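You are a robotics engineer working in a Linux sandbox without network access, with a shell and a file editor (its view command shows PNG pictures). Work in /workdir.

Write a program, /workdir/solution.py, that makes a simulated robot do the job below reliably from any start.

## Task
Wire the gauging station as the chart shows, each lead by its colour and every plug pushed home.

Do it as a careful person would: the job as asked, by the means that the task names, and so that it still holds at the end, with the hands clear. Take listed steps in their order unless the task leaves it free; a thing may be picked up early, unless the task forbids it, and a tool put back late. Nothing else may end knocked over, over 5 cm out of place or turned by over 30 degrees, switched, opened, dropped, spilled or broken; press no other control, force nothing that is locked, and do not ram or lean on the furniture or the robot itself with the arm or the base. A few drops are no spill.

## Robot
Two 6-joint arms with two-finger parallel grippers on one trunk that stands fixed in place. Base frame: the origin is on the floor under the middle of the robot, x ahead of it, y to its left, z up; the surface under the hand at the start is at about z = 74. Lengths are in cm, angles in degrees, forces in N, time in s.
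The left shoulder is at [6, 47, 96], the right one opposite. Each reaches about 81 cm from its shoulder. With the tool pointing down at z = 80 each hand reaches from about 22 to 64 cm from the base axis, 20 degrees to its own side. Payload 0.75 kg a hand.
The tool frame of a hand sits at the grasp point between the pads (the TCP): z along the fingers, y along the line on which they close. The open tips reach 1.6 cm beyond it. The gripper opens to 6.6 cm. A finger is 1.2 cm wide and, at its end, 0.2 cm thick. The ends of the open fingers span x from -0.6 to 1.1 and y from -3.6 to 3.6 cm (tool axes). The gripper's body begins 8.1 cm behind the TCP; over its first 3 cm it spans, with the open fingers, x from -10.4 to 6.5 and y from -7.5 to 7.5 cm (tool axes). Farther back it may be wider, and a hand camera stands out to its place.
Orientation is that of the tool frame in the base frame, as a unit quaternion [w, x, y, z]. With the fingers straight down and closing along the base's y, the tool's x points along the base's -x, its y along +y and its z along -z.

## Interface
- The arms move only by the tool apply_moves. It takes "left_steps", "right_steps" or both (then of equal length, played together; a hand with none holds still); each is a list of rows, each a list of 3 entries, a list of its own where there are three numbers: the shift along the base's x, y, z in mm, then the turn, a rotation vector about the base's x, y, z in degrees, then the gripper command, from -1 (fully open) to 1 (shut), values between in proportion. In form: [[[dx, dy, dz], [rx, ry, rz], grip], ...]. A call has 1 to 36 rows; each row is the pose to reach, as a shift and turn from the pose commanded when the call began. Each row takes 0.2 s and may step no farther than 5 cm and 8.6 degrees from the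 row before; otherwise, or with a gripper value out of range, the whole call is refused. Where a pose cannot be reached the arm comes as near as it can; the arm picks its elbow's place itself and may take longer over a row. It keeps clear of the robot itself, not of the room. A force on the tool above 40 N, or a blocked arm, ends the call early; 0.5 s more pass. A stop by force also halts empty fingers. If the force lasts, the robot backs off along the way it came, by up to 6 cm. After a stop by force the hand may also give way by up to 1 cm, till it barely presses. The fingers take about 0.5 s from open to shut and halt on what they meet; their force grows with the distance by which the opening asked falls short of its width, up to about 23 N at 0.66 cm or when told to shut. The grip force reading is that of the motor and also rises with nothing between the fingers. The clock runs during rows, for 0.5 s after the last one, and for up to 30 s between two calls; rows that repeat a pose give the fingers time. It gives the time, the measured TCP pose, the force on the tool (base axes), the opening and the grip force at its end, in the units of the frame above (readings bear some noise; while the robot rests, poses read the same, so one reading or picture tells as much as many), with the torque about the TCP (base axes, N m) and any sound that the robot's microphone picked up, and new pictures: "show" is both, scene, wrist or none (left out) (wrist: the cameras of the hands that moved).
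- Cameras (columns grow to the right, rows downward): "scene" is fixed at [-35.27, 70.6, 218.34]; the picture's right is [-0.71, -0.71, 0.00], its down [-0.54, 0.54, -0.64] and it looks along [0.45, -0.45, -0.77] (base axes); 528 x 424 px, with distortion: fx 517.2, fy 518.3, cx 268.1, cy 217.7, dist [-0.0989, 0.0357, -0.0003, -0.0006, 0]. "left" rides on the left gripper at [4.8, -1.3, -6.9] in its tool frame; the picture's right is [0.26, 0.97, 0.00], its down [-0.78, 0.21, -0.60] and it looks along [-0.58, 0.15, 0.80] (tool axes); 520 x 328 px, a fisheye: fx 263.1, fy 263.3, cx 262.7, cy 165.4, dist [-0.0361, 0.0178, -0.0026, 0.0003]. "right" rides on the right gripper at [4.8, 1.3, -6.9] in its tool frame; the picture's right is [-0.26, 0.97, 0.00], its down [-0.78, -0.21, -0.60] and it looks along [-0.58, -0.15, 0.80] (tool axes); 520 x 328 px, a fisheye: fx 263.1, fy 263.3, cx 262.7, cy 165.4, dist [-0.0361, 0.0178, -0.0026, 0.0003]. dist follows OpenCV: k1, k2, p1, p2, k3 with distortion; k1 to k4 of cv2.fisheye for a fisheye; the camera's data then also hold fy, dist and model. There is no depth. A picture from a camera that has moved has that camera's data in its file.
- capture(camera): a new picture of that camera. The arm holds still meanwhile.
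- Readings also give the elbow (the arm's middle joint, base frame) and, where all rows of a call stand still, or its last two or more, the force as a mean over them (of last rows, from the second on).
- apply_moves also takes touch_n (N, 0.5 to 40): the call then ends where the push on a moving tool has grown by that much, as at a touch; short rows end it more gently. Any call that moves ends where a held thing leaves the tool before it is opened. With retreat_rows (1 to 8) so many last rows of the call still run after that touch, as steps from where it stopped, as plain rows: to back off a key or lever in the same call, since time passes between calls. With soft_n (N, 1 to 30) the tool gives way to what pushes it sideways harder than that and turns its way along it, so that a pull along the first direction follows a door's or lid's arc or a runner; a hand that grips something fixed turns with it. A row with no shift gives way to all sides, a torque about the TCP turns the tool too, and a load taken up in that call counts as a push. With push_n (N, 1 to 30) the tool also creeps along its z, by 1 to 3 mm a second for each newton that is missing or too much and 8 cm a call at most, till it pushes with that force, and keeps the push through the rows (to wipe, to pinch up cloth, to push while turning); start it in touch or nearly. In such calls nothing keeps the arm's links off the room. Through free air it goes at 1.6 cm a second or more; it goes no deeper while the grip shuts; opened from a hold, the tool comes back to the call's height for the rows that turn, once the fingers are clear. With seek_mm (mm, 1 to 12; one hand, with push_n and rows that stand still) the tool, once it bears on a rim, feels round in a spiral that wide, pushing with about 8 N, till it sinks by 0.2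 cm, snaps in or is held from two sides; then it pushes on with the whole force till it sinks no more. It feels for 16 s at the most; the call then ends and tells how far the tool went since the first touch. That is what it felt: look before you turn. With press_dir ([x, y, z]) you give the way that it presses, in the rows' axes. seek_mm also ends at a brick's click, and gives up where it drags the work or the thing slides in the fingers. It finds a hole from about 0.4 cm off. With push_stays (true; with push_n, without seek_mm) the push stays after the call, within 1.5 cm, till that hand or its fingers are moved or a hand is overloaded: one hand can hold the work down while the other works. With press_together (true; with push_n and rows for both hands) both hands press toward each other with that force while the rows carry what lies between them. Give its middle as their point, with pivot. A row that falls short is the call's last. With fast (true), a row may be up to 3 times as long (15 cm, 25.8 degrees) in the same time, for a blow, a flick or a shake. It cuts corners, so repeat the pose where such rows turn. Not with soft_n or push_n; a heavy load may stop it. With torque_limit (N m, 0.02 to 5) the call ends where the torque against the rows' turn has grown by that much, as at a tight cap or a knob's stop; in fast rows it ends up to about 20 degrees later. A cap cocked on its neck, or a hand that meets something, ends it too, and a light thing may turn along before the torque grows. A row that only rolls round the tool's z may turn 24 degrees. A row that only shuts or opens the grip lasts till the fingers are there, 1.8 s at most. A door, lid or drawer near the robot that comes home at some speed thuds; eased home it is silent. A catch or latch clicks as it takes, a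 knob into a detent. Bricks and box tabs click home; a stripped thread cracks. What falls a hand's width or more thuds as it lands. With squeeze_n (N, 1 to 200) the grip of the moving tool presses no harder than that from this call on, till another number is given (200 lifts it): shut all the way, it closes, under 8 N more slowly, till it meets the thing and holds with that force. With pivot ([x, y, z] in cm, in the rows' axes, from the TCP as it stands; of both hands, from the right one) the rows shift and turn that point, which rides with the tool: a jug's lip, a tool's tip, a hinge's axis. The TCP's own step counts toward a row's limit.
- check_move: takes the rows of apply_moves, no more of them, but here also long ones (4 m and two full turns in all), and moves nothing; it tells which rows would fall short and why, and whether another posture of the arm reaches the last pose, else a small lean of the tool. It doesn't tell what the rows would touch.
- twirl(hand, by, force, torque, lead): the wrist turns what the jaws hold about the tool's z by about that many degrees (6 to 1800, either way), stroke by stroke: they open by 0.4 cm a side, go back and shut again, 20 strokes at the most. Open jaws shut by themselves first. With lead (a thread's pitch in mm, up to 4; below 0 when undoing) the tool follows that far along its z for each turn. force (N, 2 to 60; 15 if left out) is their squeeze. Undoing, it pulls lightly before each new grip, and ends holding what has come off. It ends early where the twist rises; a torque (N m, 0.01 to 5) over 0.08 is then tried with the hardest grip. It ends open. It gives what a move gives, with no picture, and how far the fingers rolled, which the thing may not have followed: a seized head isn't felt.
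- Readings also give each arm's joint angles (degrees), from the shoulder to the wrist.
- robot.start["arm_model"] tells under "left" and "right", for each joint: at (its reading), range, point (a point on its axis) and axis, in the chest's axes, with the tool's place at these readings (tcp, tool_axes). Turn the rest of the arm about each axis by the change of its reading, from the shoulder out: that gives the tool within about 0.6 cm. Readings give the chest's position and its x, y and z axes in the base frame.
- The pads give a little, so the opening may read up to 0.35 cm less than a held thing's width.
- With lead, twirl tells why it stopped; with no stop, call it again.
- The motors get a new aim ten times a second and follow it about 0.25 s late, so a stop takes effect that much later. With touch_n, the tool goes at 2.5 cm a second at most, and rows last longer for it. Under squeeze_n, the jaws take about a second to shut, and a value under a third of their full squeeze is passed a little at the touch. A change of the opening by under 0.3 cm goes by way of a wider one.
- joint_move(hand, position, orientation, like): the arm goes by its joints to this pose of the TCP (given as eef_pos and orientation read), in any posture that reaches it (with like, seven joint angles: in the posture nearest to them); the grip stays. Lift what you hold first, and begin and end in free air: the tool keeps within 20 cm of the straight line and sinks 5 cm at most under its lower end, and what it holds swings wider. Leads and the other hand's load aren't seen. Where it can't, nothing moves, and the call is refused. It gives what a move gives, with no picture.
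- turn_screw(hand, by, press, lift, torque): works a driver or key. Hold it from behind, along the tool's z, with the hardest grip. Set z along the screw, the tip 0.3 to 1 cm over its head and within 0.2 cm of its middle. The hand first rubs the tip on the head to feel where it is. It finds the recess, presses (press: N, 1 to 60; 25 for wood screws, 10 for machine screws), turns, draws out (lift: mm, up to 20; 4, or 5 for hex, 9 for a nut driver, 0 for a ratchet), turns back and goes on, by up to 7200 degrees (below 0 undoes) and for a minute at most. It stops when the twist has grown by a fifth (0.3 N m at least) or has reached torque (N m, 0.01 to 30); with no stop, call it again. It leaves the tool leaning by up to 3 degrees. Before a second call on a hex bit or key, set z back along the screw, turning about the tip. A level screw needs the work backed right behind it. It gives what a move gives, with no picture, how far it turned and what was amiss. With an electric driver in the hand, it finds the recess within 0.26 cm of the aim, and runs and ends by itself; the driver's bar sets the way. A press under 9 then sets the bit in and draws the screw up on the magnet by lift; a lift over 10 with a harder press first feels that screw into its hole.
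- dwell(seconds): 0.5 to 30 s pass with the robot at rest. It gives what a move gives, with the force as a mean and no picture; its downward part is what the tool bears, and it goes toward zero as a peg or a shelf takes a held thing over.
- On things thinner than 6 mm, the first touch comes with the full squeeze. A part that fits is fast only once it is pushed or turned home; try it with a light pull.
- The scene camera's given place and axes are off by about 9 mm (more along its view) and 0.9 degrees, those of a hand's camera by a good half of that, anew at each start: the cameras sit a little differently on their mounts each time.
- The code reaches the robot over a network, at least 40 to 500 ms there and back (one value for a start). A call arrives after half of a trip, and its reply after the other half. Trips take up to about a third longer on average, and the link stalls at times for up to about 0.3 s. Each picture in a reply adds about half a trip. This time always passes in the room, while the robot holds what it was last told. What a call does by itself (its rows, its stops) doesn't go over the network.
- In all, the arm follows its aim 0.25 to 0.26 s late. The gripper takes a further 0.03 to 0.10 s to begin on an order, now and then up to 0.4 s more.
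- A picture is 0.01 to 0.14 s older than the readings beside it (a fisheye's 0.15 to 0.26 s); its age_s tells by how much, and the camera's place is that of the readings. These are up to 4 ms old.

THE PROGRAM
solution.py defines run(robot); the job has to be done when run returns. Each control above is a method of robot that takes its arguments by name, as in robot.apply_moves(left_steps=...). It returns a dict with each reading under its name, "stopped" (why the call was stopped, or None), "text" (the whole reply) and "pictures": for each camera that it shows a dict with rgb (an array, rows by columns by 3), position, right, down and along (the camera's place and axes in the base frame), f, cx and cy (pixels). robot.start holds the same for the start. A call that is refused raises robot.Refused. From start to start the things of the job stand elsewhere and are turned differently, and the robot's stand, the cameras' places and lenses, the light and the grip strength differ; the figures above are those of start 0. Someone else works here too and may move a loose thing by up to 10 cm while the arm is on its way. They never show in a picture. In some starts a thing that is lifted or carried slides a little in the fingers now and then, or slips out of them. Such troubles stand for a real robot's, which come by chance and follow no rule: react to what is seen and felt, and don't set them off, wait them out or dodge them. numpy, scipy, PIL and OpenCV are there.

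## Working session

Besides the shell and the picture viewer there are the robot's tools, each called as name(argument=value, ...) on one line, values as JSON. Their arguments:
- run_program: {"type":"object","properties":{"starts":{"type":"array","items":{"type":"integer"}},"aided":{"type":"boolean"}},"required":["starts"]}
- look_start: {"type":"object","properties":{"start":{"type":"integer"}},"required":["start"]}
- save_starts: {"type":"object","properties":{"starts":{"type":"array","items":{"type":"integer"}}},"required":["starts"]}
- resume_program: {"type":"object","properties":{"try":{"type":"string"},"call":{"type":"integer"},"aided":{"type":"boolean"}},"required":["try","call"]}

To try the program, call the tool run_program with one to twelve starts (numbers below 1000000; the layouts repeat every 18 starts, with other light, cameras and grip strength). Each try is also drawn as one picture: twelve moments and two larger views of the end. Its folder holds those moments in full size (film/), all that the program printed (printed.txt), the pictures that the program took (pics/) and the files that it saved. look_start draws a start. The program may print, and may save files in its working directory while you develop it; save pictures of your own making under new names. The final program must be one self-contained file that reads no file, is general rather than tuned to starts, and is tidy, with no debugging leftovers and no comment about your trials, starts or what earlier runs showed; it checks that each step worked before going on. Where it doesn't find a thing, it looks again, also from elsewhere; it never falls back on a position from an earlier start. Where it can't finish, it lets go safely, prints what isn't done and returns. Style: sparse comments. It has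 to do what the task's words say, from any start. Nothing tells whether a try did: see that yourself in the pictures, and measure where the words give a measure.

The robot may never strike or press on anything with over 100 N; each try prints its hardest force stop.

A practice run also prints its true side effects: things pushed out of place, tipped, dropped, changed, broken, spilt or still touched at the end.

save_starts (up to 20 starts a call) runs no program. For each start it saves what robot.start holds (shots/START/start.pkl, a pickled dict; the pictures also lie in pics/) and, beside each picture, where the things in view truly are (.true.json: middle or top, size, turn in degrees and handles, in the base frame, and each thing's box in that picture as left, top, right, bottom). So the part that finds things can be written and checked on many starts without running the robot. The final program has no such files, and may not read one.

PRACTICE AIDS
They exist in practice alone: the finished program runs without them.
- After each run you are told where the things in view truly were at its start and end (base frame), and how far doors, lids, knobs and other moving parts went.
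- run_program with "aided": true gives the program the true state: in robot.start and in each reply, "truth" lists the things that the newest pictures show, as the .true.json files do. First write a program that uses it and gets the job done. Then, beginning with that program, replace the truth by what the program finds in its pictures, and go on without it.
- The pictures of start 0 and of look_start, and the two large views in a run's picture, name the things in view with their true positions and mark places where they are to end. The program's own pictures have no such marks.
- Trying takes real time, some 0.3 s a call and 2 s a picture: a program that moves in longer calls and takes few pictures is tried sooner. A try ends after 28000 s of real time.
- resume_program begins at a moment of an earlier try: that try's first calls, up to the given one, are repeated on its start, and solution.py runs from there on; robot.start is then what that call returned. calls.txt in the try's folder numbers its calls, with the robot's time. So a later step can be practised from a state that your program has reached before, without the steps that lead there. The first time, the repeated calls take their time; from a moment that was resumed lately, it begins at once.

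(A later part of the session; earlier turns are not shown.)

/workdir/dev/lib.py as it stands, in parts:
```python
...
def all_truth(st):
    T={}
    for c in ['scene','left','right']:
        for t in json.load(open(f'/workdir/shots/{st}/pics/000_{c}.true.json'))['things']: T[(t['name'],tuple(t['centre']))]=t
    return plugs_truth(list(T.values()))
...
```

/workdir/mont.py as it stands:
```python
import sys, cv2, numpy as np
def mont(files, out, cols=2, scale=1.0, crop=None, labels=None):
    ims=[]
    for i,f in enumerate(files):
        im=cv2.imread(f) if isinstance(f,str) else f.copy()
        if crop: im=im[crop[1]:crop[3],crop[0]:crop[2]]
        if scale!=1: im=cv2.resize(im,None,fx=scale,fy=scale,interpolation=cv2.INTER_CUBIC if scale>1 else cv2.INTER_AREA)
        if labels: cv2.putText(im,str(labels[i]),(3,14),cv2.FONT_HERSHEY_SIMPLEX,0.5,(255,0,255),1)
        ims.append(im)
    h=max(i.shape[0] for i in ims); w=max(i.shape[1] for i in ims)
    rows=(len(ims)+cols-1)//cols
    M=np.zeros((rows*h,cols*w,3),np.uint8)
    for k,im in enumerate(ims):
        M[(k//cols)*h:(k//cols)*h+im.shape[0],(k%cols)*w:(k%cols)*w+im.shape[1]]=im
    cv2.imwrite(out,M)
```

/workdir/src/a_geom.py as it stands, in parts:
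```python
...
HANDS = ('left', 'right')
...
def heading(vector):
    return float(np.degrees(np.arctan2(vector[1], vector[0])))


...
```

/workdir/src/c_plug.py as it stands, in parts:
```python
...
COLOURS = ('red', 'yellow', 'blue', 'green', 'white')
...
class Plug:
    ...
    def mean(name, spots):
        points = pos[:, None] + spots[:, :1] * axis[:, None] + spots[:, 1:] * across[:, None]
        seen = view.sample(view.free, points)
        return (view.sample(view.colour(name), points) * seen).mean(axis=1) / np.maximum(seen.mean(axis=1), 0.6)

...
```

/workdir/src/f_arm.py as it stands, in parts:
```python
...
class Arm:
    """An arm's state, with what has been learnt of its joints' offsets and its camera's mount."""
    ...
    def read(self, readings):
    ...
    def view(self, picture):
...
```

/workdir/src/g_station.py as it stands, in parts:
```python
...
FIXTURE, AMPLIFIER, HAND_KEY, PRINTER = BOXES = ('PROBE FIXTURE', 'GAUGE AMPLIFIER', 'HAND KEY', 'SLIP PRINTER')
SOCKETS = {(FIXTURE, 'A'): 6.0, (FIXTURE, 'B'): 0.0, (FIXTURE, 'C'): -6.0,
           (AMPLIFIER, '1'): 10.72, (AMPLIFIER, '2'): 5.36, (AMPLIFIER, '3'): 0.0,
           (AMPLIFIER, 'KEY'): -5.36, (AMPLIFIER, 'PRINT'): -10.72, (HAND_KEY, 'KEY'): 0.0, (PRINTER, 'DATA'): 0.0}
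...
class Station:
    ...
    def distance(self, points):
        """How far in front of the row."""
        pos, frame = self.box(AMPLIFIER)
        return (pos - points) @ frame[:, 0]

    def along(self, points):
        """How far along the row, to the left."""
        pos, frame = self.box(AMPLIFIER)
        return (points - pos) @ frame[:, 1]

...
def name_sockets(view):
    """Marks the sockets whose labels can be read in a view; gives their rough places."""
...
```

```bash
cd /workdir && cat src/d_socket.py src/e_finger.py src/h_chart.py; cat dev/lib.py dev/ev.py dev/show2.py; ls dev runs shots | head -150
```

```text
# Sockets. A socket's frame sits on the face of its box, with x into the hole.

DISC, RIM = 0.8, 1.0


def face_points(pos, frame, across, up):
    """Points of a face as an upright picture seen from the front."""
    return pos - np.asarray(across)[None, :, None] * frame[:, 1] + np.asarray(up)[::-1, None, None] * frame[:, 2]


def ring_likeness(view, places, frame, scale=1.0):
    """How much brighter than its dark disc the rim is, in most directions."""
    spokes = circle(0, scale, 16) @ frame.T

    def at(radius):
        points = places[:, None] + radius * spokes
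        return np.log(view.sample(view.grey, points) + 8), view.sample(view.free, points) > 0.99

    (rim, rim_seen), (disc, disc_seen) = at((DISC + RIM) / 2), at(0.75 * DISC)
    seen = rim_seen & disc_seen
    contrast = np.clip(rim - disc, -0.3, 0.45) * seen
    return contrast.sum(1) / np.maximum(seen.sum(1), 9) / 0.45


def fit_ring(view, pos, frame, spread, reaches=(3, 2, 1.5)):
    """Refines a socket's place on the edge between disc and rim; returns it and the share that fits."""
    model = circle(0, DISC, 48)
    prior = (pos, frame, np.r_[spread, 1e-4, 1e-4, 1e-4])
    for reach in reaches:
        pixels = view.project(pos + model @ frame.T)
        along = unit(np.roll(pixels, -1, 0) - np.roll(pixels, 1, 0))
        normals = along[:, ::-1] * [1, -1]
        normals *= np.sign((normals * (pixels - pixels.mean(0))).sum(1))[:, None]
        offsets = np.linspace(-reach - 0.5, reach + 0.5, int(4 * reach) + 3)
        line = pixels[:, None] + normals[:, None] * offsets[:, None]
        inner, outer = (pick(view.smooth, line + s * normals[:, None]).mean(axis=2) for s in (-0.7, 0.7))
        gaps, found = edge_offsets(outer - inner, offsets, np.exp(-0.5 * (offsets / reach) ** 2) / (inner + 30))
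        weights = ramp(found / (inner.min(axis=1) + 10), 0.05, 0.25) * (pick(view.free, pixels) > 0.99)
        pos, _, misses = pose_step(view, pos, frame, model, normals, gaps, 4 * weights, prior)
    return pos, float(((np.abs(misses) < 0.6) * ramp(weights, 0.1, 0.5)).mean())


def find_rings(view, ahead=55.0):
    """Socket-like rings on faces that look toward the robot from about that far ahead."""
    step = 0.12
    across, up = np.arange(-45, 45, step), np.arange(-7, 7, step)
    plane = face_points(np.array([ahead, view.pos[1], BENCH + 4]), np.eye(3), across, up)
    front = np.log(view.sample(view.grey, plane) + 8)
    free = cv2.erode(view.sample(view.free, plane), np.ones((13, 13), np.uint8)) > 0.99
    radii = np.hypot(*np.meshgrid(*[np.arange(-11, 12) * step] * 2))
    scales = (0.72, 0.82, 0.92, 1.03, 1.15, 1.3)
    scores = []
    for scale in scales:
        rim = np.exp(-0.5 * ((radii / scale - (DISC + RIM) / 2) / 0.06) ** 2)
        disc = radii / scale < DISC - 0.12
        scores.append(cv2.filter2D(front, -1, (rim / rim.sum() - disc / disc.sum()).astype(np.float32)))
    rings = []
    for spot in map(tuple, peaks(np.max(scores, axis=0) * free, 8, 0.2)[:60]):
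        scale = scales[np.argmax([s[spot] for s in scores])]
        pos = view.pos + (plane[spot] - view.pos) / scale
        if ring_likeness(view, pos[None], np.eye(3))[0] > 0.4:
            pos, score = fit_ring(view, pos, np.eye(3), (3, 3, 3), (2, 1.5, 1.5))
            if score > 0.7:
                rings.append((pos, score))
    return rings


# Fingers, in the tool's frame, with y counted outward from the pad

def prism(rows):
    """A convex part from rows of x, z, inner y and outer y."""
    rows = np.asarray(rows, float)
    return np.r_[rows[:, [0, 2, 1]], rows[:, [0, 3, 1]]]


BLADE = prism([(-0.2, 1.6, 0, 0.2), (0.78, 1.6, 0, 0.17), (1.82, -3.5, 0.5, 2.38), (-2.62, -5.15, 0.66, 2.38)])
KNUCKLE = prism([(1.77 + x, z - 5.15, 0.5, 2.55) for _, x, z in circle(0, 1.0, 12)])
FINGER_BASE = prism([(2.0, -5.3, 0.5, 2.55), (2.6, -8.1, 0.6, 2.2), (-1.4, -7.2, 0.8, 2.5), (-2.5, -5.5, 0.7, 2.5)])


def both_fingers(part, width, sides=(1, -1)):
    return [(part + width / 2 * Y) * [1, side, 1] for side in sides]


def finger_mask(view, width, sides=(1, -1)):
    """Where the fingers hide the room, for a view that is placed in the tool's frame."""
    mask = np.zeros(view.grey.shape, np.uint8)
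    for part, margin in ((BLADE, 5), (KNUCKLE, 13), (FINGER_BASE, 13)):
        for cloud in both_fingers(part, width, sides):
            polygon = [np.round(outline(view, np.zeros(3), np.eye(3), cloud)[1]).astype(np.int32)]
            cv2.fillPoly(mask, polygon, 1)
            cv2.polylines(mask, polygon, True, 1, margin)
    return mask


def blade_outline(view, pos, frame, width, origin):
    knuckles = [outline(view, pos, frame, cloud - origin)[3] for cloud in both_fingers(KNUCKLE, width)]
    blades = [outline(view, pos, frame, cloud - origin) for cloud in both_fingers(BLADE, width)]
    model, pixels, normals = (np.concatenate([blade[k] for blade in blades]) for k in range(3))
    keep = (model + origin)[:, 2] > -3.2
    keep &= ~inside(knuckles[0], pixels, 6) & ~inside(knuckles[1], pixels, 6) & (pick(view.free, pixels) > 0.99)
    return model[keep], pixels[keep], normals[keep]


def fit_mount(view, width):
    """Where a camera truly sits on its tool, from the fingers' edges; the view is placed in the tool's frame."""
    light = np.log(view.smooth.mean(axis=2) + 10)
    model, _, normals = blade_outline(view, view.pos, np.eye(3), width, view.pos)
    across = np.arange(-1.35, 1.36, 0.15)
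    places = view.pos + grid(across, across, np.arange(-2.6, 2.61, 0.2)) @ view.frame.T
    pixels = view.project(places[:, None] + model[::3])
    contrast = pick(light, pixels + 4 * normals[::3]) - pick(light, pixels - 4 * normals[::3])
    pos, frame = places[np.argmax(np.clip(contrast, -0.3, 0.6).sum(1))], np.eye(3)
    prior = (view.pos, np.eye(3), [0.6] * 3 + [0.006] * 3)
    for reach in (7, 5, 3, 2, 2):
        model, pixels, normals = blade_outline(view, pos, frame, width, view.pos)
        offsets = np.linspace(-reach - 0.5, reach + 0.5, 4 * reach + 3)
        line = pixels[:, None] + normals[:, None] * offsets[:, None]
        inner, outer = (pick(view.grey, line + s * normals[:, None]) for s in (-0.8, 0.8))
        gaps, found = edge_offsets(outer - inner, offsets, np.exp(-0.5 * (offsets / reach) ** 2))
        weights = ramp(found, 4, 20)
        pos, frame, misses = pose_step(view, pos, frame, model, normals, gaps, 0.3 * weights, prior)
    return view.pos + (view.pos - pos) @ frame, frame.T @ view.frame, float(((np.abs(misses) < 1.5) * weights).mean())
# The chart: five rows, each a coloured lead between two cells that name a box and a socket

CHART_LEAN = np.radians(30)
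CHART_ROWS = 4.88 * np.arange(2, -3, -1)
CHART_CELLS = [(side * 13.3, row) for row in CHART_ROWS for side in (-1, 1)]


@functools.lru_cache(None)
def chart_pattern(step):
    """What is dark on and around any such chart."""
    across, up = np.arange(-23, 23.01, 0.1), np.arange(-14, 18.51, 0.1)
    u, v = np.meshgrid(across, up[::-1])
    ink = lettering(across, up, 'GAUGING STATION: LEADS', (-0.55, 14.55), 2.05, 37.3)
    ink += 0.5 * ((np.abs(u) > 21) | (v > 16.8))
    for row in CHART_ROWS:
        ink += 0.8 * (np.abs(v - row) < np.where(np.abs(u) > 5.8, 0.75, 0.4)) * (np.abs(u) < 7)
        ink += 0.4 * (np.abs(v - row - 1.35) < 0.65) * (np.abs(u) < 3)
        ink += 0.35 * (np.abs(v - row - 1.25) < 0.5) * (np.abs(np.abs(u) - 13.3) < 5.4)
        ink += 0.5 * (np.abs(v - row + 0.72) < 1.0) * (np.abs(np.abs(u) - 13.3) < 1.0)
    return -detail(ink.astype(np.float32), 4, 14)[::step, ::step]


def find_chart(view, station):
    """The middle of the chart's middle row, its frame and how well it matches."""
    origin, facing = station.box(AMPLIFIER)
    across, up = np.arange(-55, 55, 0.4), np.arange(-24, 26, 0.4)
    light = view.rgb.min(axis=2)

    def trial(depth, yaw, lean):
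        frame = facing @ about_z(yaw) @ about_y(CHART_LEAN + lean)
        middle = origin + depth * facing[:, 0] + 18 * Z
        points = face_points(middle, frame, across, up)
        match = correlation(detail(view.sample(light, points), 0.7, 3.5), view.sample(view.free, points) > 0.99,
                            chart_pattern(4), 0.6)
        row, col = np.unravel_index(match.argmax(), match.shape)
        return points[row, col] - 23 * frame[:, 1] - 18.5 * frame[:, 2], frame, float(match.max())

    best = max(grid(np.arange(10, 36, 3), (-0.2, 0, 0.2), (0,)), key=lambda p: trial(*p)[2])
    for scale in (1, 0.5, 0.25):
        for step in np.diag([1.5, 0.1, 0.05]) * scale:
            best = max((best, best - step, best + step), key=lambda p: trial(*p)[2])
    return trial(*best)


def read_chart(view, pos, frame):
    """How well each cell names each socket and each row shows each colour; NaN where hidden."""
    cells, rows = np.zeros((len(CHART_CELLS), len(SOCKETS))), np.zeros((len(CHART_ROWS), len(COLOURS)))
    across = np.arange(-6, 6.01, 0.15)
    lines = ((0, 1.25, 1.15, 10.8, 0.3), (1, -0.72, 2.1, 10.8, 0.7))
    for scores, (u, v) in zip(cells, CHART_CELLS):
        for part, level, height, widest, weight in lines:
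            up = level + np.arange(-0.5 * height - 0.7, 0.5 * height + 0.71, 0.15)
            points = face_points(pos, frame, u + across, v + up)
            tile, seen = detail(view.sample(view.grey, points), 0.6, 3), view.sample(view.free, points) > 0.99
            if seen[4:-4, 8:-8].mean() < 0.9:
                scores[:] = np.nan
            for k, socket in enumerate(SOCKETS):
                ink = detail(lettering(across, up, socket[part], (0, level), height, widest), 1.3, 3)
                scores[k] += weight * correlation(tile, seen, -ink[4:-4, 5:-5], 0.7).max()
    for scores, v in zip(rows, CHART_ROWS):
        points = face_points(pos, frame, np.arange(-6, 6.1, 0.5), v + np.arange(-0.4, 0.41, 0.2))
        seen = (view.sample(view.free, points) > 0.99).all(axis=0)
        shares = [view.sample(view.colour(c), points).max(axis=0) @ seen / max(seen.sum(), 1) for c in COLOURS[:-1]]
        scores[:] = np.append(shares, 0.6 - 2 * max(shares)) if seen.sum() > 8 else np.nan
    return cells, rows


def sure_choice(readings, least):
    """The best one-to-one choice over several readings, or None if it is in doubt."""
    readings = np.array(readings)
    counts = np.isfinite(readings).sum(axis=0)
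    scores = np.nansum(readings, axis=0) / np.maximum(counts, 1)
    rows, choice = linear_sum_assignment(-scores)
    chosen = scores[rows, choice]
    by_swap = chosen[:, None] + chosen - scores[:, choice] - scores[:, choice].T + np.eye(len(rows))
    return choice if (chosen < least).sum() <= 1 and by_swap.min() > 0.04 else None


def wiring_of(readings):
    """The two sockets of each colour, or None while the chart has not been read for sure."""
    if not readings:
        return None
    cells, rows = (sure_choice([reading[k] for reading in readings], 0.25) for k in range(2))
    if cells is None or rows is None:
        return None
    return {COLOURS[c]: [list(SOCKETS)[k] for k in pair] for c, pair in zip(rows, cells.reshape(-1, 2))}


import sys, glob, pickle, json, time
sys.path.insert(0,'/workdir'); sys.path.insert(0,'/workdir/dev')
from mont import mont
for f in sorted(glob.glob('/workdir/src/*.py')): exec(compile(open(f).read(), f, 'exec'))
from cam0 import plugs_truth
import kin0
np.set_printoptions(precision=2,suppress=True,linewidth=200)
def draw_plug(im, view, p, s=1, col=(255,0,255)):
    m,px,n,b=plug_outline(view,p.pos,p.frame)
    for q in px: im[int(np.clip((q[1]+.5)*s,0,im.shape[0]-1)),int(np.clip((q[0]+.5)*s,0,im.shape[1]-1))]=col
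def big(view,s=1):
    return cv2.resize(view.rgb[...,::-1].astype(np.uint8),None,fx=s,fy=s,interpolation=cv2.INTER_CUBIC)
def all_truth(st):
    T={}
    for c in ['scene','left','right']:
        for t in json.load(open(f'/workdir/shots/{st}/pics/000_{c}.true.json'))['things']: T[(t['name'],tuple(t['centre']))]=t
    return plugs_truth(list(T.values()))
def crop(im,c,s,w=40,h=30):
    x,y=int(c[0]*s),int(c[1]*s); P=cv2.copyMakeBorder(im,h*s,h*s,w*s,w*s,cv2.BORDER_CONSTANT)
    x=np.clip(x,0,im.shape[1]); y=np.clip(y,0,im.shape[0])
    return P[y:y+2*h*s,x:x+2*w*s].copy()
def load_run(d):
    """arms (calibrated), station, list of views with .truth"""
    S,L=pickle.load(open(d+'/log.pkl','rb')); boxes,cal=pickle.load(open(d+'/cal.pkl','rb'))
    arms={h:Arm(h,S) for h in HANDS}
    for h,a in arms.items(): a.offsets,a.mount=cal[h]; a.mount_fits=[0]*9
    V=[]
    for k,(n,kw,r) in enumerate(L):
        if n=='capture':
            h=kw['camera']; v=arms[h].view(r['pictures'][h]); v.truth=r.get('truth'); v.call=k+1; v.width=arms[h].width; v.tool=arms[h].pose; V.append(v)
        elif 'left_eef_pos' in r:
            for a in arms.values(): a.read(r)
    return arms,Station(boxes),V
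"""compact digest of events: one line per step; -q shows only eventful steps"""
import sys,re,glob
quiet='-q' in sys.argv
def vec(r,k=0): return [float(x) for x in re.findall(r'\[(.*?)\]',r)[k].split()]
def tru(r):
    t=re.search(r'\(\[([\d.]+),.*\], (\d+)',r)
    return f'[{t.group(1)},{t.group(2)}]' if t and (not t.group(1).endswith('.1') or abs(int(t.group(2))-90)>1) else ''
for d in [a for a in sys.argv[1:] if a!='-q']:
    L=open(d+'/events.txt').read().split('\n'); out=[['','']]
    for l in L:
        m=re.match(r'\s*(\d+) +(\w+) ?(.*)',l)
        if not m: continue
        n,k,r=m.groups(); add=''
        if k=='STEP':
            c,s,pos,h,me,hand,pi,ro,sk,t=re.match(r'(\w+) (\w+) \[(.*?)\] (-?\d+) m(\S+) (\w+) (\S+) (\S+) (\S+) try (\d+)',r).groups(); x,y,z=map(float,pos.split())
            out.append([f'{n} {c[0]}{s[:3]} ({x:.0f},{y:.0f},{h}) {hand[0]}{pi}/{ro}'+(f'/{sk}' if sk!='0' else ''),''])
        elif k=='PRESS':
            if not out[-1][0].endswith('PRESS'): out.append([f'{n} PRESS',''])
        elif k=='land':
            if 'FAILED' in r: add+=' LANDFAIL'
            if 'None' not in r: add+=' x(%.1f,%.1f)'%tuple(vec(r,1))
        elif k=='take':
            w=re.search(r'w (\S+) tip (\S+)',r).groups()
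            if abs(float(w[0])-1.4)>0.045 or w[1]!='0.35' or 'FAILED' in r: add=f' take{"FAIL" if "FAILED" in r else ""} w{w[0]}'+('^' if float(w[1])>0.5 else '')
        elif k=='hover':
            if 'NOT' in r: add=' NOTSEEN'
            elif max(map(abs,vec(r)))>1.5: add=' moved(%.0f,%.0f)'%tuple(vec(r)[:2])
        elif k=='held':
            if 'FAILED' in r: add=' HELDFAIL'
            else:
                v=vec(r)+vec(r,1)
                if abs(v[0])>.5 or abs(v[2])>.4 or abs(v[4])>6: add=f' h({v[0]:.1f},{v[2]:.1f},{v[4]:.0f})'
        elif k=='ring':
            if 'NO' in r: add=' NOSEAT'
        elif k=='front': front=vec(r)
        elif k=='enter':
            if 'FAILED' in r: add=' slid(%.2f,%.2f)'%tuple(vec(r)[1:])
        elif k=='push':
            if r.startswith('18'): add=' F18'
        elif k=='pushed':
            v=vec(r)
            if 'ok' not in r: add=f' MISS{v[0]:.1f}'+tru(r)
            elif abs(v[0]-1)>0.25 or tru(r): add=f' ok{v[0]:.1f}'+tru(r)
        elif k=='heard':
            if r!='snap' or out[-1][0].endswith('PRESS'): add=' '+r.upper()
        elif k=='STOP': add=' !' if 'force on the tool' in r else ' STOP:'+r[25:70]
        elif k=='overview':
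            if r[0]!='0': add=' o'+r[0]
        elif k=='again':
            p=r.split()
            if p[1]!='True' or abs(float(p[2])-1.42)>.1 or tru(r): add=f' {p[0][0]}:{p[1]},w{p[2]}'+tru(r)
        elif k=='END': end=f'{n} calls {r}'
        else: add=f' {k}'+('' if k in('DOWN','ASIDE') else ' '+r[:70])
        out[-1][1]+=add
    print('==',d,end,'steps',sum('(' in a for a,b in out)); print('\n'.join(a+b for a,b in out if b or (a and not quiet)))
import sys,os,pickle,cv2
sys.path.insert(0,'/workdir')
from mont import mont
ims=[];lab=[];cache={}
for a in sys.argv[1:]:
    d,cs=a.split(':')
    if d not in cache: cache={d:pickle.load(open('/workdir/runs/'+d+'/log.pkl','rb'))}
    S,L=cache[d]
    for c in map(int,cs.split(',')):
        while L[c-1][0]!='capture': c+=1
        ims.append(list(L[c-1][2]['pictures'].values())[0]['rgb'][::-1,::-1,::-1].copy()); lab.append(d[4:].replace('start','s')+':'+str(c))
mont(ims,'/workdir/v/a.png',int(os.environ.get('C',3)),float(os.environ.get('S',1)),labels=lab)
dev:
a1.py
a10.py
a11.py
a12.py
a13.py
a14.py
a15.py
a16.py
a17.py
a18.py
a19.py
a2.py
a20.py
a21.py
a22.py
a23.py
a24.py
a25.py
a26.py
a3.py
a4.py
a5.py
a6.py
a7.py
a8.py
a9.py
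b1.py
b2.py
b3.py
b4.py
b5.py
b6.py
b7.py
b8.py
b9.py
base0.py
c1.py
c10.py
c2.py
c3.py
c4.py
c5.py
c6.py
c7.py
c8.py
c9.py
cal4.py
cam0.py
chart.npy
d1.py
d2.py
d3.py
d4.py
d5.py
d6.py
d7.py
d8.py
ev.py
exp1.py
exp10.py
exp11.py
exp12.py
exp2.py
exp3.py
exp4.py
exp5.py
exp6.py
exp7.py
exp8.py
exp9.py
face.npy
finger.npy
finger2.npy
hook0.py
hook1.py
hook2.py
hook3.py
kin0.py
lib.py
obs.pkl
show.py
show2.py
tiles.pkl
white.pkl

runs:
002_start7
003_start0
004_start0
005_start0
006_start0
007_start0
007_start14
007_start4
007_start8
008_start0
009_start4
010_start12
011_start1
011_start10
011_start11
011_start13
011_start15
011_start16
011_start2
011_start3
011_start5
011_start6
011_start7
011_start9
012_start1
013_start0
013_start10
013_start13
013_start15
013_start17
013_start3
013_start5
013_start7
014_start15
015_start15
016_start15
017_start15
018_start15
019_start0
019_start10
019_start13
019_start3
019_start5
019_start7
020_start5

shots:
0
1
10
11
12
13
14
15
16
17
2
3
4
5
6
7
```

View /workdir/start0/pics/000_scene.png

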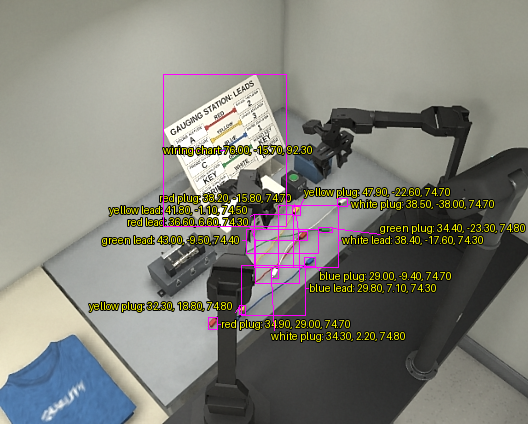

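```bash
cd /workdir && cat dev/cam0.py | head -60; cat dev/d8.py; cat dev/c10.py | head -40; python3 - <<'E'
import json
d=json.load(open('/workdir/shots/5/pics/000_scene.true.json'))
for t in d['things']: print(t)
E
```

```text
import numpy as np, cv2
from scipy.spatial.transform import Rotation as Rot
class Cam:
    def __init__(s, pic):
        s.rgb = pic.get('rgb')
        s.p = np.array(pic['position'], float)
        R = np.array([pic['right'], pic['down'], pic['along']], float).T
        u, _, vt = np.linalg.svd(R); s.R = u @ vt
        s.fx, s.fy, s.cx, s.cy = pic['f'], pic.get('fy', pic['f']), pic['cx'], pic['cy']
        s.k = np.array(pic.get('dist', [0]*5), float); s.fish = pic.get('model') == 'fisheye'
    def moved(s, x):
        import copy
        c = copy.copy(s); c.p = s.p + x[:3]; c.R = Rot.from_rotvec(x[3:6]).as_matrix() @ s.R
        return c
    def project(s, P):
        q = (np.asarray(P, float) - s.p) @ s.R
        if s.fish:
            r = np.maximum(np.hypot(q[..., 0], q[..., 1]), 1e-9)
            t = np.arctan2(r, q[..., 2]); t2 = t * t; k = s.k
            d = t * (1 + t2 * (k[0] + t2 * (k[1] + t2 * (k[2] + t2 * k[3])))) / r
            x, y = q[..., 0] * d, q[..., 1] * d
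        else:
            a, b = q[..., 0] / q[..., 2], q[..., 1] / q[..., 2]; r2 = a*a + b*b; k = s.k
            d = 1 + r2 * (k[0] + r2 * (k[1] + r2 * k[4]))
            x = a*d + 2*k[2]*a*b + k[3]*(r2 + 2*a*a); y = b*d + k[2]*(r2 + 2*b*b) + 2*k[3]*a*b
        return np.stack([x * s.fx + s.cx, y * s.fy + s.cy], -1)
    def rays(s, uv):
        uv = np.asarray(uv, float)
        x, y = (uv[..., 0] - s.cx) / s.fx, (uv[..., 1] - s.cy) / s.fy
        d = np.maximum(np.hypot(x, y), 1e-9); t = d.copy(); k = s.k
        for _ in range(8):
            t2 = t * t
            t = d / (1 + t2 * (k[0] + t2 * (k[1] + t2 * (k[2] + t2 * k[3])))) if s.fish else d / (1 + t2 * (k[0] + t2 * (k[1] + t2 * k[4])))
        if not s.fish: t = np.arctan(t)
        return np.stack([x / d * np.sin(t), y / d * np.sin(t), np.cos(t)], -1) @ s.R.T
    def on_plane(s, uv, z):
        r = s.rays(uv)
        return s.p + r * ((z - s.p[2]) / r[..., 2])[..., None]
def plugs_truth(things):
    out = []
    for t in things:
        if t['name'].endswith('plug'):
            c = np.array(t['centre']); col = t['name'].split()[0]
            L = [l for l in things if l['name'] == col + ' lead']
            d = None
            if L:
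                ends = np.array(L[0]['corners']); e = ends[np.argmin(np.linalg.norm(ends - c, axis=1))]
                if abs(np.linalg.norm(c - e) - 2.3) < 0.25: d = (c - e) / np.linalg.norm(c - e)
            out.append((col, c, d, t))
    return out
"""white plugs: montage of weak true ones and strong false ones; caches the views"""
from lib import *
import os
if not os.path.exists('dev/white.pkl'):
    D=[]
    for d in sys.argv[1:]:
        arms,st,V=load_run(d); calls=set(); n=0; col=None
        for l in open(d+'/events.txt'):
            if 'STEP' in l: col=l.split()[2]
            if ' hover' in l and col=='white': calls.add(int(l.split()[0]))
            if ' overview' in l:
                n+=1
                if n%3==1: calls|={int(l.split()[0]),int(l.split()[0])-1}
        for v in V:
            if v.call in calls and v.truth:
                D.append((d[5:8]+':'+d[14:]+':'+str(v.call),dict(rgb=v.rgb.astype(np.uint8),position=v.pos,right=v.frame[:,0],down=v.frame[:,1],along=v.frame[:,2],f=v.focal[0],fy=v.focal[1],cx=v.centre[0],cy=v.centre[1],dist=v.lens[3::-1]),v.free>0,st.boxes,[np.array(t['centre']) for t in v.truth if t['name']=='white plug']))
    pickle.dump(D,open('dev/white.pkl','wb'))
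D=pickle.load(open('dev/white.pkl','rb'))
def one(e):
    name,pic,free,boxes,T=e; v=View(pic); v.free=free.astype(np.float32); st=Station(boxes); R=[]; used=set(); far=v.pos[2]>86
    def tile(p):
        s=3 if far else 1; im=np.concatenate([crop(big(v,s),v.project(p),s,66//s,48//s),crop(cv2.resize(np.dstack([v.colour('white'),v.colour('white'),v.colour('black')]).astype(np.float32)*255,None,fx=s,fy=s).astype(np.uint8),v.project(p),s,66//s,48//s)]); return im
    for p in find_plugs(v,['white'],st.on_bench):
        m=[k for k,q in enumerate(T) if np.linalg.norm(v.project(q)-v.project(p.pos))<(8 if far else 22)]
        if m and T[m[0]][2]>76.5: continue
        used|=set(m); R.append(('T' if m else 'F',p.merit,p.score,name,tile(p.pos)))
    for k,q in enumerate(T):
        if k not in used and q[2]<75.5 and v.sample(v.free,q[None])[0]>.99 and np.linalg.norm(q-v.pos)<(2.6*(v.pos[2]-LYING) if far else 17): R.append(('M',0,0,name,tile(q)))
    return R
from multiprocessing import Pool
R=sum(Pool(2).map(one,D),[])
T=sorted([r for r in R if r[0]=='T'],key=lambda r:r[1]); F=sorted([r for r in R if r[0]=='F'],key=lambda r:-r[1]); M=[r for r in R if r[0]=='M']
print('T',len(T),np.percentile([r[1] for r in T],[2,10,25,50]),'>1.9:',sum(r[1]>1.9 for r in T),'M',len(M),'F',len(F),np.round([r[1] for r in F[:12]],2))
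S=M[::max(1,len(M)//11)][:11]+T[:22:2]+F[:11]
mont([r[4] for r in S],'v/a.png',11,1.05,labels=['%s%.1f %.1f %s'%(r[0],r[1],r[2],r[3][4:]) for r in S])
from lib import *
R=[]
for d in sys.argv[1:]:
    arms,st,V=load_run(d); col=None
    for l in open(d+'/events.txt'):
        if 'STEP' in l: col=l.split()[2]
        if ' hover' in l and 'NOT' not in l:
            v=next(v for v in V if v.call==int(l.split()[0]))
            P=find_plugs(v,[col],st.on_bench)
            if not P: continue
            p=min(P,key=lambda p:np.linalg.norm(p.pos-v.tool[0])); c=crossing(v,p)
            R.append((crossing.score,c,d[14:]+':'+str(v.call),crop(big(v,1),v.project(p.pos),1,90,70)[::-1,::-1]))
R.sort(key=lambda r:-r[0]); print(len(R),[round(r[0],2) for r in R[:30]])
mont([r[3] for r in R[:16]],'v/a.png',8,1.05,labels=['%.2f '%r[0]+('%.1f %.1f'%tuple(r[1]) if r[1] is not None else '') for r in R[:16]]); print([r[2] for r in R[:16]])
{'name': 'red lead', 'centre': [36.5, -7.3, 74.3], 'corners': [[32.5, 12.5, 74.7], [40.5, -27.1, 74.7], [40.5, -27.1, 74.7], [32.5, 12.5, 74.7]], 'top_z': 74.7, 'box': [207, 206, 320, 319]}
{'name': 'red plug', 'centre': [32.1, 14.8, 74.7], 'size': [1.5, 1.5, 5.0], 'yaw': -66.0, 'tilt': 90, 'foot_top_z': [74.0, 75.5], 'box': [190, 318, 209, 337]}
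{'name': 'red plug', 'centre': [40.9, -29.3, 74.7], 'size': [1.5, 1.5, 5.0], 'yaw': 121.0, 'tilt': 90, 'foot_top_z': [74.0, 75.5], 'box': [320, 196, 332, 208]}
{'name': 'yellow lead', 'centre': [41.7, 3.0, 74.3], 'corners': [[41.5, 23.2, 74.7], [42.0, -17.2, 74.7], [42.0, -17.2, 74.7], [41.5, 23.2, 74.7]], 'top_z': 74.7, 'box': [141, 222, 286, 319]}
{'name': 'yellow plug', 'centre': [41.5, 25.4, 74.7], 'size': [1.5, 1.5, 5.0], 'yaw': -143.0, 'tilt': 90, 'foot_top_z': [74.0, 75.5], 'box': [121, 316, 143, 332]}
{'name': 'yellow plug', 'centre': [42.0, -19.5, 74.7], 'size': [1.5, 1.5, 5.0], 'yaw': 51.0, 'tilt': 90, 'foot_top_z': [74.0, 75.5], 'box': [286, 212, 301, 224]}
{'name': 'blue lead', 'centre': [23.4, -0.3, 74.3], 'corners': [[22.4, -14.5, 74.7], [22.4, -14.5, 74.7], [24.5, 13.8, 74.7], [24.5, 13.8, 74.7]], 'top_z': 74.8, 'box': [225, 282, 334, 353]}
{'name': 'blue plug', 'centre': [24.6, 16.1, 74.7], 'size': [1.5, 1.5, 5.0], 'yaw': 98.0, 'tilt': 90, 'foot_top_z': [74.0, 75.5], 'box': [203, 350, 227, 366]}
{'name': 'blue plug', 'centre': [22.2, -16.8, 74.7], 'size': [1.5, 1.5, 5.0], 'yaw': -76.0, 'tilt': 90, 'foot_top_z': [74.0, 75.5], 'box': [333, 271, 351, 284]}
{'name': 'green lead', 'centre': [31.8, -9.6, 74.3], 'corners': [[30.4, 4.6, 74.7], [33.2, -23.7, 74.7], [33.2, -23.7, 74.7], [30.4, 4.6, 74.7]], 'top_z': 74.8, 'box': [245, 231, 331, 305]}
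{'name': 'green plug', 'centre': [30.2, 6.9, 74.7], 'size': [1.5, 1.5, 5.0], 'yaw': 110.0, 'tilt': 90, 'foot_top_z': [74.0, 75.5], 'box': [226, 304, 246, 320]}
{'name': 'green plug', 'centre': [33.4, -25.9, 74.7], 'size': [1.5, 1.5, 5.0], 'yaw': -55.0, 'tilt': 90, 'foot_top_z': [74.0, 75.5], 'box': [330, 220, 344, 233]}
{'name': 'white lead', 'centre': [39.7, -15.8, 74.3], 'corners': [[36.5, 2.2, 74.7], [42.8, -33.7, 74.7], [42.8, -33.7, 74.7], [36.5, 2.2, 74.7]], 'top_z': 74.7, 'box': [237, 189, 333, 280]}
{'name': 'white plug', 'centre': [36.1, 4.4, 74.7], 'size': [1.5, 1.5, 5.0], 'yaw': -122.0, 'tilt': 90, 'foot_top_z': [74.0, 75.5], 'box': [220, 279, 238, 294]}
{'name': 'white plug', 'centre': [43.2, -35.9, 74.7], 'size': [1.5, 1.5, 5.0], 'yaw': 81.0, 'tilt': 90, 'foot_top_z': [74.0, 75.5], 'box': [332, 179, 344, 191]}
```

```bash
cd /workdir && cat > dev/e1.py <<'E'
from lib import *
import os
for st in range(18):
    T={}
    for c in ['scene','left','right']:
        for t in json.load(open(f'/workdir/shots/{st}/pics/000_{c}.true.json'))['things']: T[(t['name'],tuple(t['centre']))]=t
    ch=[t for t in T.values() if 'chart' in t['name']]
    cal=[f for f in glob.glob(f'runs/*_start{st}/cal.pkl')]
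    b=pickle.load(open(sorted(cal)[-1],'rb')) if cal else None
    try: a=b[0][AMPLIFIER]
    except Exception: a=None
    print(st,ch and (ch[0]['centre'],ch[0].get('yaw')),a, len(all_truth(st)), sum(p[2] is not None for p in all_truth(st)))
E
OMP_NUM_THREADS=1 python3 dev/e1.py; ls runs/011_start1
```

```text
0 ([76.0, -15.7, 92.3], -89.0) [51.1  -6.49  0.01] 10 10
1 [] [51.3  -6.63  0.  ] 10 10
2 [] [51.   -6.95 -0.  ] 10 10
3 [] [ 56.24 -11.94  -0.  ] 10 10
4 [] None 10 10
5 [] [46.22 -6.75  0.01] 10 10
6 [] [51.08 -7.34 -0.  ] 10 10
7 [] [ 51.41 -17.25  -0.01] 10 10
8 [] None 10 10
9 [] [ 56.14 -17.71  -0.01] 10 10
10 [] [51.26 -6.9  -0.  ] 10 10
11 [] [ 51.78 -12.09  -0.  ] 10 10
12 ([76.8, -0.8, 92.3], -100.0) [51.59 -7.1  -0.01] 10 10
13 [] [56.44 -6.71  0.  ] 10 10
14 ([73.2, -11.0, 92.3], -80.0) None 10 10
15 [] [51.09 -7.21 -0.01] 10 10
16 [] [51.27 -7.13 -0.01] 10 10
17 [] [46.91 -7.52 -0.01] 10 10
cal.pkl
calls.txt
film
film.png
log.pkl
pics
printed.txt
solution.py
```

```bash
cd /workdir && ls runs/007_start4 runs/007_start8 runs/007_start14; head -c 600 runs/007_start4/printed.txt; echo; grep -n "AMPL\|boxes" -r runs/007_start8/printed.txt runs/007_start14/printed.txt runs/009_start4/printed.txt | head -5; cat dev/c9.py | head -30
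```

```text
runs/007_start14:
calls.txt
film
film.png
log.pkl
moves.pkl
pics
printed.txt
solution.py

runs/007_start4:
calls.txt
film
film.png
log.pkl
moves.pkl
pics
printed.txt
solution.py

runs/007_start8:
calls.txt
film
film.png
log.pkl
moves.pkl
pics
printed.txt
solution.py

from lib import *
W={'red':[(FIXTURE,'A'),(AMPLIFIER,'2')],'yellow':[(FIXTURE,'B'),(AMPLIFIER,'3')],'blue':[(FIXTURE,'C'),(AMPLIFIER,'1')],'green':[(AMPLIFIER,'KEY'),(HAND_KEY,'KEY')],'white':[(AMPLIFIER,'PRINT'),(PRINTER,'DATA')]}
for s in range(18):
    f=sorted(glob.glob(f'runs/01[13]_start{s}/cal.pkl')+glob.glob(f'runs/0[01][0789]_start{s}/cal.pkl'))
    if not f: print(s,'-'); continue
    st=Station(pickle.load(open(f[-1],'rb'))[0])
    T={}
    for c in ['scene','left','right']:
        for t in json.load(open(f'/workdir/shots/{s}/pics/000_{c}.true.json'))['things']:
            if t['name'].endswith(' plug'): T[tuple(t['centre'])]=t['name'].split()[0]
    P={c:[np.array(p) for p in T if T[p]==c] for c in COLOURS}
    def loop(c):
        a,b=(st.socket(k)[0] for k in W[c]); t=np.linspace(0,np.pi,40)[:,None]
        return ((a+b)/2+(a-b)/2*np.cos(t)-(3+11*np.sin(t))*X)[:,:2]
    D={(a,b):[np.linalg.norm(loop(a)-p[:2],axis=1).min() for p in P[b]] for a in COLOURS for b in COLOURS}
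    def cost(o): return sum(d<3 for i,a in enumerate(o) for b in o[i+1:] for d in D[a,b])
    nf=sorted(COLOURS,key=lambda c:min([st.distance(p) for p in P[c]] or [99]))
    best=min(itertools.permutations(nf),key=cost)
    print(s,len(T),''.join(c[0] for c in nf),cost(nf),''.join(c[0] for c in best),cost(best),' '.join(c[0]+':'+','.join('(%d %d)'%(st.distance(p),p[1]-st.box(AMPLIFIER)[0][1]) for p in P[c]) for c in nf))
```

```bash
cd /workdir && cat > dev/e2.py <<'E'
"""layouts.pkl: station boxes and true plugs of all layouts"""
from lib import *
out={}
for st in range(18):
    cal=sorted(glob.glob(f'runs/*_start{st}/cal.pkl'))
    if cal: boxes=pickle.load(open(cal[-1],'rb'))[0]
    else:
        S,L=pickle.load(open(f'runs/007_start{st}/log.pkl','rb'))
        arms={h:Arm(h,S) for h in HANDS}; g=[]
        for n,kw,r in L:
            if 'left_eef_pos' in r:
                for a in arms.values(): a.read(r)
            for h,p in r.get('pictures',{}).items():
                if h in HANDS and len(g)<12:
                    v=arms[h].view(p)
                    g+=[pos-SOCKETS[s]*Y for s,pos in name_sockets(v).items() if s[0]==AMPLIFIER]
        print(st,np.median(g,axis=0),len(g))
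        x,y=np.median(g,axis=0)[:2]; x=min((46.3,51.3,56.3),key=lambda a:abs(a-x)); y=min((-7,-12,-17.5),key=lambda a:abs(a-y))
        boxes={AMPLIFIER:np.array([x,y,0]),FIXTURE:np.array([x,y+29.5,0]),HAND_KEY:np.array([x,y-22.5,0]),PRINTER:np.array([x,y-35.5,0])}
    out[st]=(boxes,[(c,p,heading(d)) for c,p,d,t in all_truth(st)])
    s=Station(boxes)
    print(st,boxes[AMPLIFIER][:2].round(0),' '.join(c[0]+':'+','.join('(%d %d %d)'%(round(s.distance(p)),round(s.along(p)),h) for cc,p,h in sorted(out[st][1],key=lambda e:-e[1][1]) if cc==c) for c in COLOURS))
pickle.dump(out,open('dev/layouts.pkl','wb'))
E
OMP_NUM_THREADS=1 python3 dev/e2.py
```

```text
0 [51. -6.] r:(16 36 99),(13 -9 -84) y:(18 26 125),(3 -16 -77) b:(20 30 84),(22 -3 -94) g:(3 13 79),(17 -17 -135) w:(17 9 110),(13 -31 -92)
1 [51. -7.] r:(3 23 87),(5 -22 -92) y:(10 37 94),(7 -8 -90) b:(20 17 102),(11 -15 -82) g:(15 7 100),(16 -26 -92) w:(4 8 72),(13 -32 -105)
2 [51. -7.] r:(12 23 95),(8 -21 -84) y:(2 30 87),(4 -14 -92) b:(21 32 92),(19 -1 -87) g:(16 -3 92),(14 -36 -87) w:(4 9 79),(11 -31 -99)
3 [ 56. -12.] r:(10 37 87),(12 -8 -92) y:(3 39 87),(5 -6 -92) b:(21 24 87),(23 -9 -92) g:(16 8 82),(21 -25 -97) w:(11 8 97),(4 -33 -82)Traceback (most recent call last):
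  File "/workdir/dev/e2.py", line 8, in <module>
    S,L=pickle.load(open(f'runs/007_start{st}/log.pkl','rb'))
    ^^^
ValueError: too many values to unpack (expected 2)
```

```bash
cd /workdir && python3 - <<'E'
import pickle
for d in ('007_start4','007_start8','007_start14'):
    x=pickle.load(open(f'runs/{d}/log.pkl','rb')); print(type(x),len(x), [type(e) for e in x[:2]], x[1].keys() if isinstance(x[1],dict) else [type(e) for e in x[1]])
E
sed -n 1,12p dev/cal4.py
```

```text
<class 'list'> 46 [<class 'tuple'>, <class 'tuple'>] [<class 'str'>, <class 'str'>, <class 'dict'>, <class 'dict'>]
<class 'list'> 46 [<class 'tuple'>, <class 'tuple'>] [<class 'str'>, <class 'str'>, <class 'dict'>, <class 'dict'>]
<class 'list'> 46 [<class 'tuple'>, <class 'tuple'>] [<class 'str'>, <class 'str'>, <class 'dict'>, <class 'dict'>]
from lib import *
TH={'left':([0.56,-0.2,-0.62],[-0.43,-0.25,0.12],[-0.4,-0.52,0.84,-0.23,-2.2,2.85]),'right':([-0.06,-0.08,-0.3],[-0.11,-0.18,-0.04],[-0.52,0.47,-0.31,1.53,-0.2,-1.03])}
def true_tool(h,rd): return kin0.fk(h,kin0.joints(h,rd)+np.radians(TH[h][2]))
def true_view(h,cap,rd):
    v=View(cap['pictures'][h]); p=np.array(rd[h+'_eef_pos']); R=kin0.quat_mat(rd[h+'_orientation'])
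    cp=R.T@(v.pos-p)+TH[h][0]; cR=turn(np.radians(TH[h][1]))@R.T@v.frame
    P,Q=true_tool(h,rd); return v.placed(P+Q@cp,Q@cR), v.placed(cp,cR)
```

```bash
cd /workdir && python3 - <<'E'
import re
s=open('dev/e2.py').read()
s=s.replace("S,L=pickle.load(open(f'runs/007_start{st}/log.pkl','rb'))","L=[e[1:] for e in pickle.load(open(f'runs/007_start{st}/log.pkl','rb'))]; S=L[0][-1]")
open('dev/e2.py','w').write(s)
E
OMP_NUM_THREADS=1 python3 dev/e2.py 2>&1 | tail -19
```

```text
0 [51. -6.] r:(16 36 99),(13 -9 -84) y:(18 26 125),(3 -16 -77) b:(20 30 84),(22 -3 -94) g:(3 13 79),(17 -17 -135) w:(17 9 110),(13 -31 -92)
1 [51. -7.] r:(3 23 87),(5 -22 -92) y:(10 37 94),(7 -8 -90) b:(20 17 102),(11 -15 -82) g:(15 7 100),(16 -26 -92) w:(4 8 72),(13 -32 -105)
2 [51. -7.] r:(12 23 95),(8 -21 -84) y:(2 30 87),(4 -14 -92) b:(21 32 92),(19 -1 -87) g:(16 -3 92),(14 -36 -87) w:(4 9 79),(11 -31 -99)
3 [ 56. -12.] r:(10 37 87),(12 -8 -92) y:(3 39 87),(5 -6 -92) b:(21 24 87),(23 -9 -92) g:(16 8 82),(21 -25 -97) w:(11 8 97),(4 -33 -82)
Traceback (most recent call last):
  File "/workdir/dev/e2.py", line 9, in <module>
    arms={h:Arm(h,S) for h in HANDS}; g=[]
            ~~~^^^^^
  File "/workdir/src/f_arm.py", line 74, in __init__
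    view = View(readings['pictures'][hand])
                ~~~~~~~~^^^^^^^^^^^^
KeyError: 'pictures'
```

```bash
cd /workdir && python3 - <<'E'
s=open('dev/e2.py').read()
a=s.index("        L=[e[1:]"); b=s.index("x=min((46.3")
s=s[:a]+"        P=np.array([p for c,p,d,t in all_truth(st)]); x,y=P[:,0].max()+2.8,P[:,1].mean()-1.5; "+s[b:]
open('dev/e2.py','w').write(s)
E
OMP_NUM_THREADS=1 python3 dev/e2.py 2>&1 | tail -14
```

```text
4 [56. -7.] r:(17 27 102),(9 -17 -84) y:(12 33 94),(7 -12 -84) b:(5 22 37),(20 -6 -105) g:(17 14 94),(13 -19 -84) w:(5 7 87),(7 -34 -94)
5 [46. -7.] r:(14 22 99),(5 -23 -79) y:(5 32 90),(4 -13 -90) b:(21 23 87),(24 -10 -94) g:(16 14 94),(13 -19 -84) w:(10 11 100),(3 -29 -79)
6 [51. -7.] r:(13 20 85),(23 -23 -99) y:(12 37 95),(5 -8 -82) b:(18 20 82),(15 -13 -80) g:(15 -1 97),(6 -32 -72) w:(7 21 77),(13 -19 -97)
7 [ 51. -17.] r:(18 37 90),(13 -8 -82) y:(6 27 90),(6 -18 -90) b:(16 30 77),(21 -3 -97) g:(15 15 84),(13 -17 -82) w:(8 18 87),(10 -23 -92)
8 [56. -7.] r:(16 27 92),(15 -18 -87) y:(3 28 90),(3 -17 -90) b:(19 20 87),(21 -13 -92) g:(12 0 105),(2 -31 -74) w:(1 19 74),(7 -21 -97)
9 [ 56. -18.] r:(14 27 92),(13 -18 -90) y:(6 39 87),(8 -6 -94) b:(21 23 85),(23 -10 -94) g:(23 16 97),(19 -16 -84) w:(4 4 77),(13 -36 -102)
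10 [51. -7.] r:(16 26 102),(6 -18 -77) y:(6 38 90),(5 -7 -90) b:(10 32 85),(13 -1 -107) g:(18 13 94),(16 -20 -87) w:(2 2 85),(5 -39 -92)
11 [ 52. -12.] r:(14 24 99),(5 -20 -97) y:(16 31 90),(15 -14 -90) b:(20 21 84),(23 -12 -94) g:(17 0 107),(6 -31 -71) w:(4 12 87),(14 -27 -110)
12 [52. -7.] r:(3 24 90),(3 -21 -92) y:(15 38 99),(6 -6 -77) b:(23 22 90),(22 -11 -87) g:(17 2 87),(19 -31 -94) w:(14 17 95),(12 -24 -94)
13 [56. -7.] r:(12 38 87),(14 -7 -90) y:(5 34 90),(3 -11 -87) b:(23 19 90),(23 -14 -90) g:(13 4 118),(4 -28 -87) w:(10 15 90),(11 -26 -90)
14 [46. -7.] r:(3 23 105),(8 -20 -87) y:(8 33 85),(4 -11 -82) b:(23 27 87),(24 -6 -92) g:(16 10 87),(18 -22 -92) w:(5 11 105),(2 -30 -85)
15 [51. -7.] r:(9 28 90),(14 -17 -97) y:(16 23 105),(4 -21 -82) b:(14 34 92),(11 1 -85) g:(17 6 92),(15 -27 -87) w:(3 15 79),(10 -25 -97)
16 [51. -7.] r:(3 21 90),(3 -24 -90) y:(5 38 92),(4 -7 -92) b:(19 32 87),(20 -1 -92) g:(17 7 90),(16 -26 -87) w:(17 24 102),(8 -16 -80)
17 [47. -8.] r:(14 38 84),(8 -6 -74) y:(6 30 90),(5 -15 -90) b:(23 25 92),(21 -8 -87) g:(18 17 92),(15 -16 -82) w:(4 8 79),(9 -32 -97)
```

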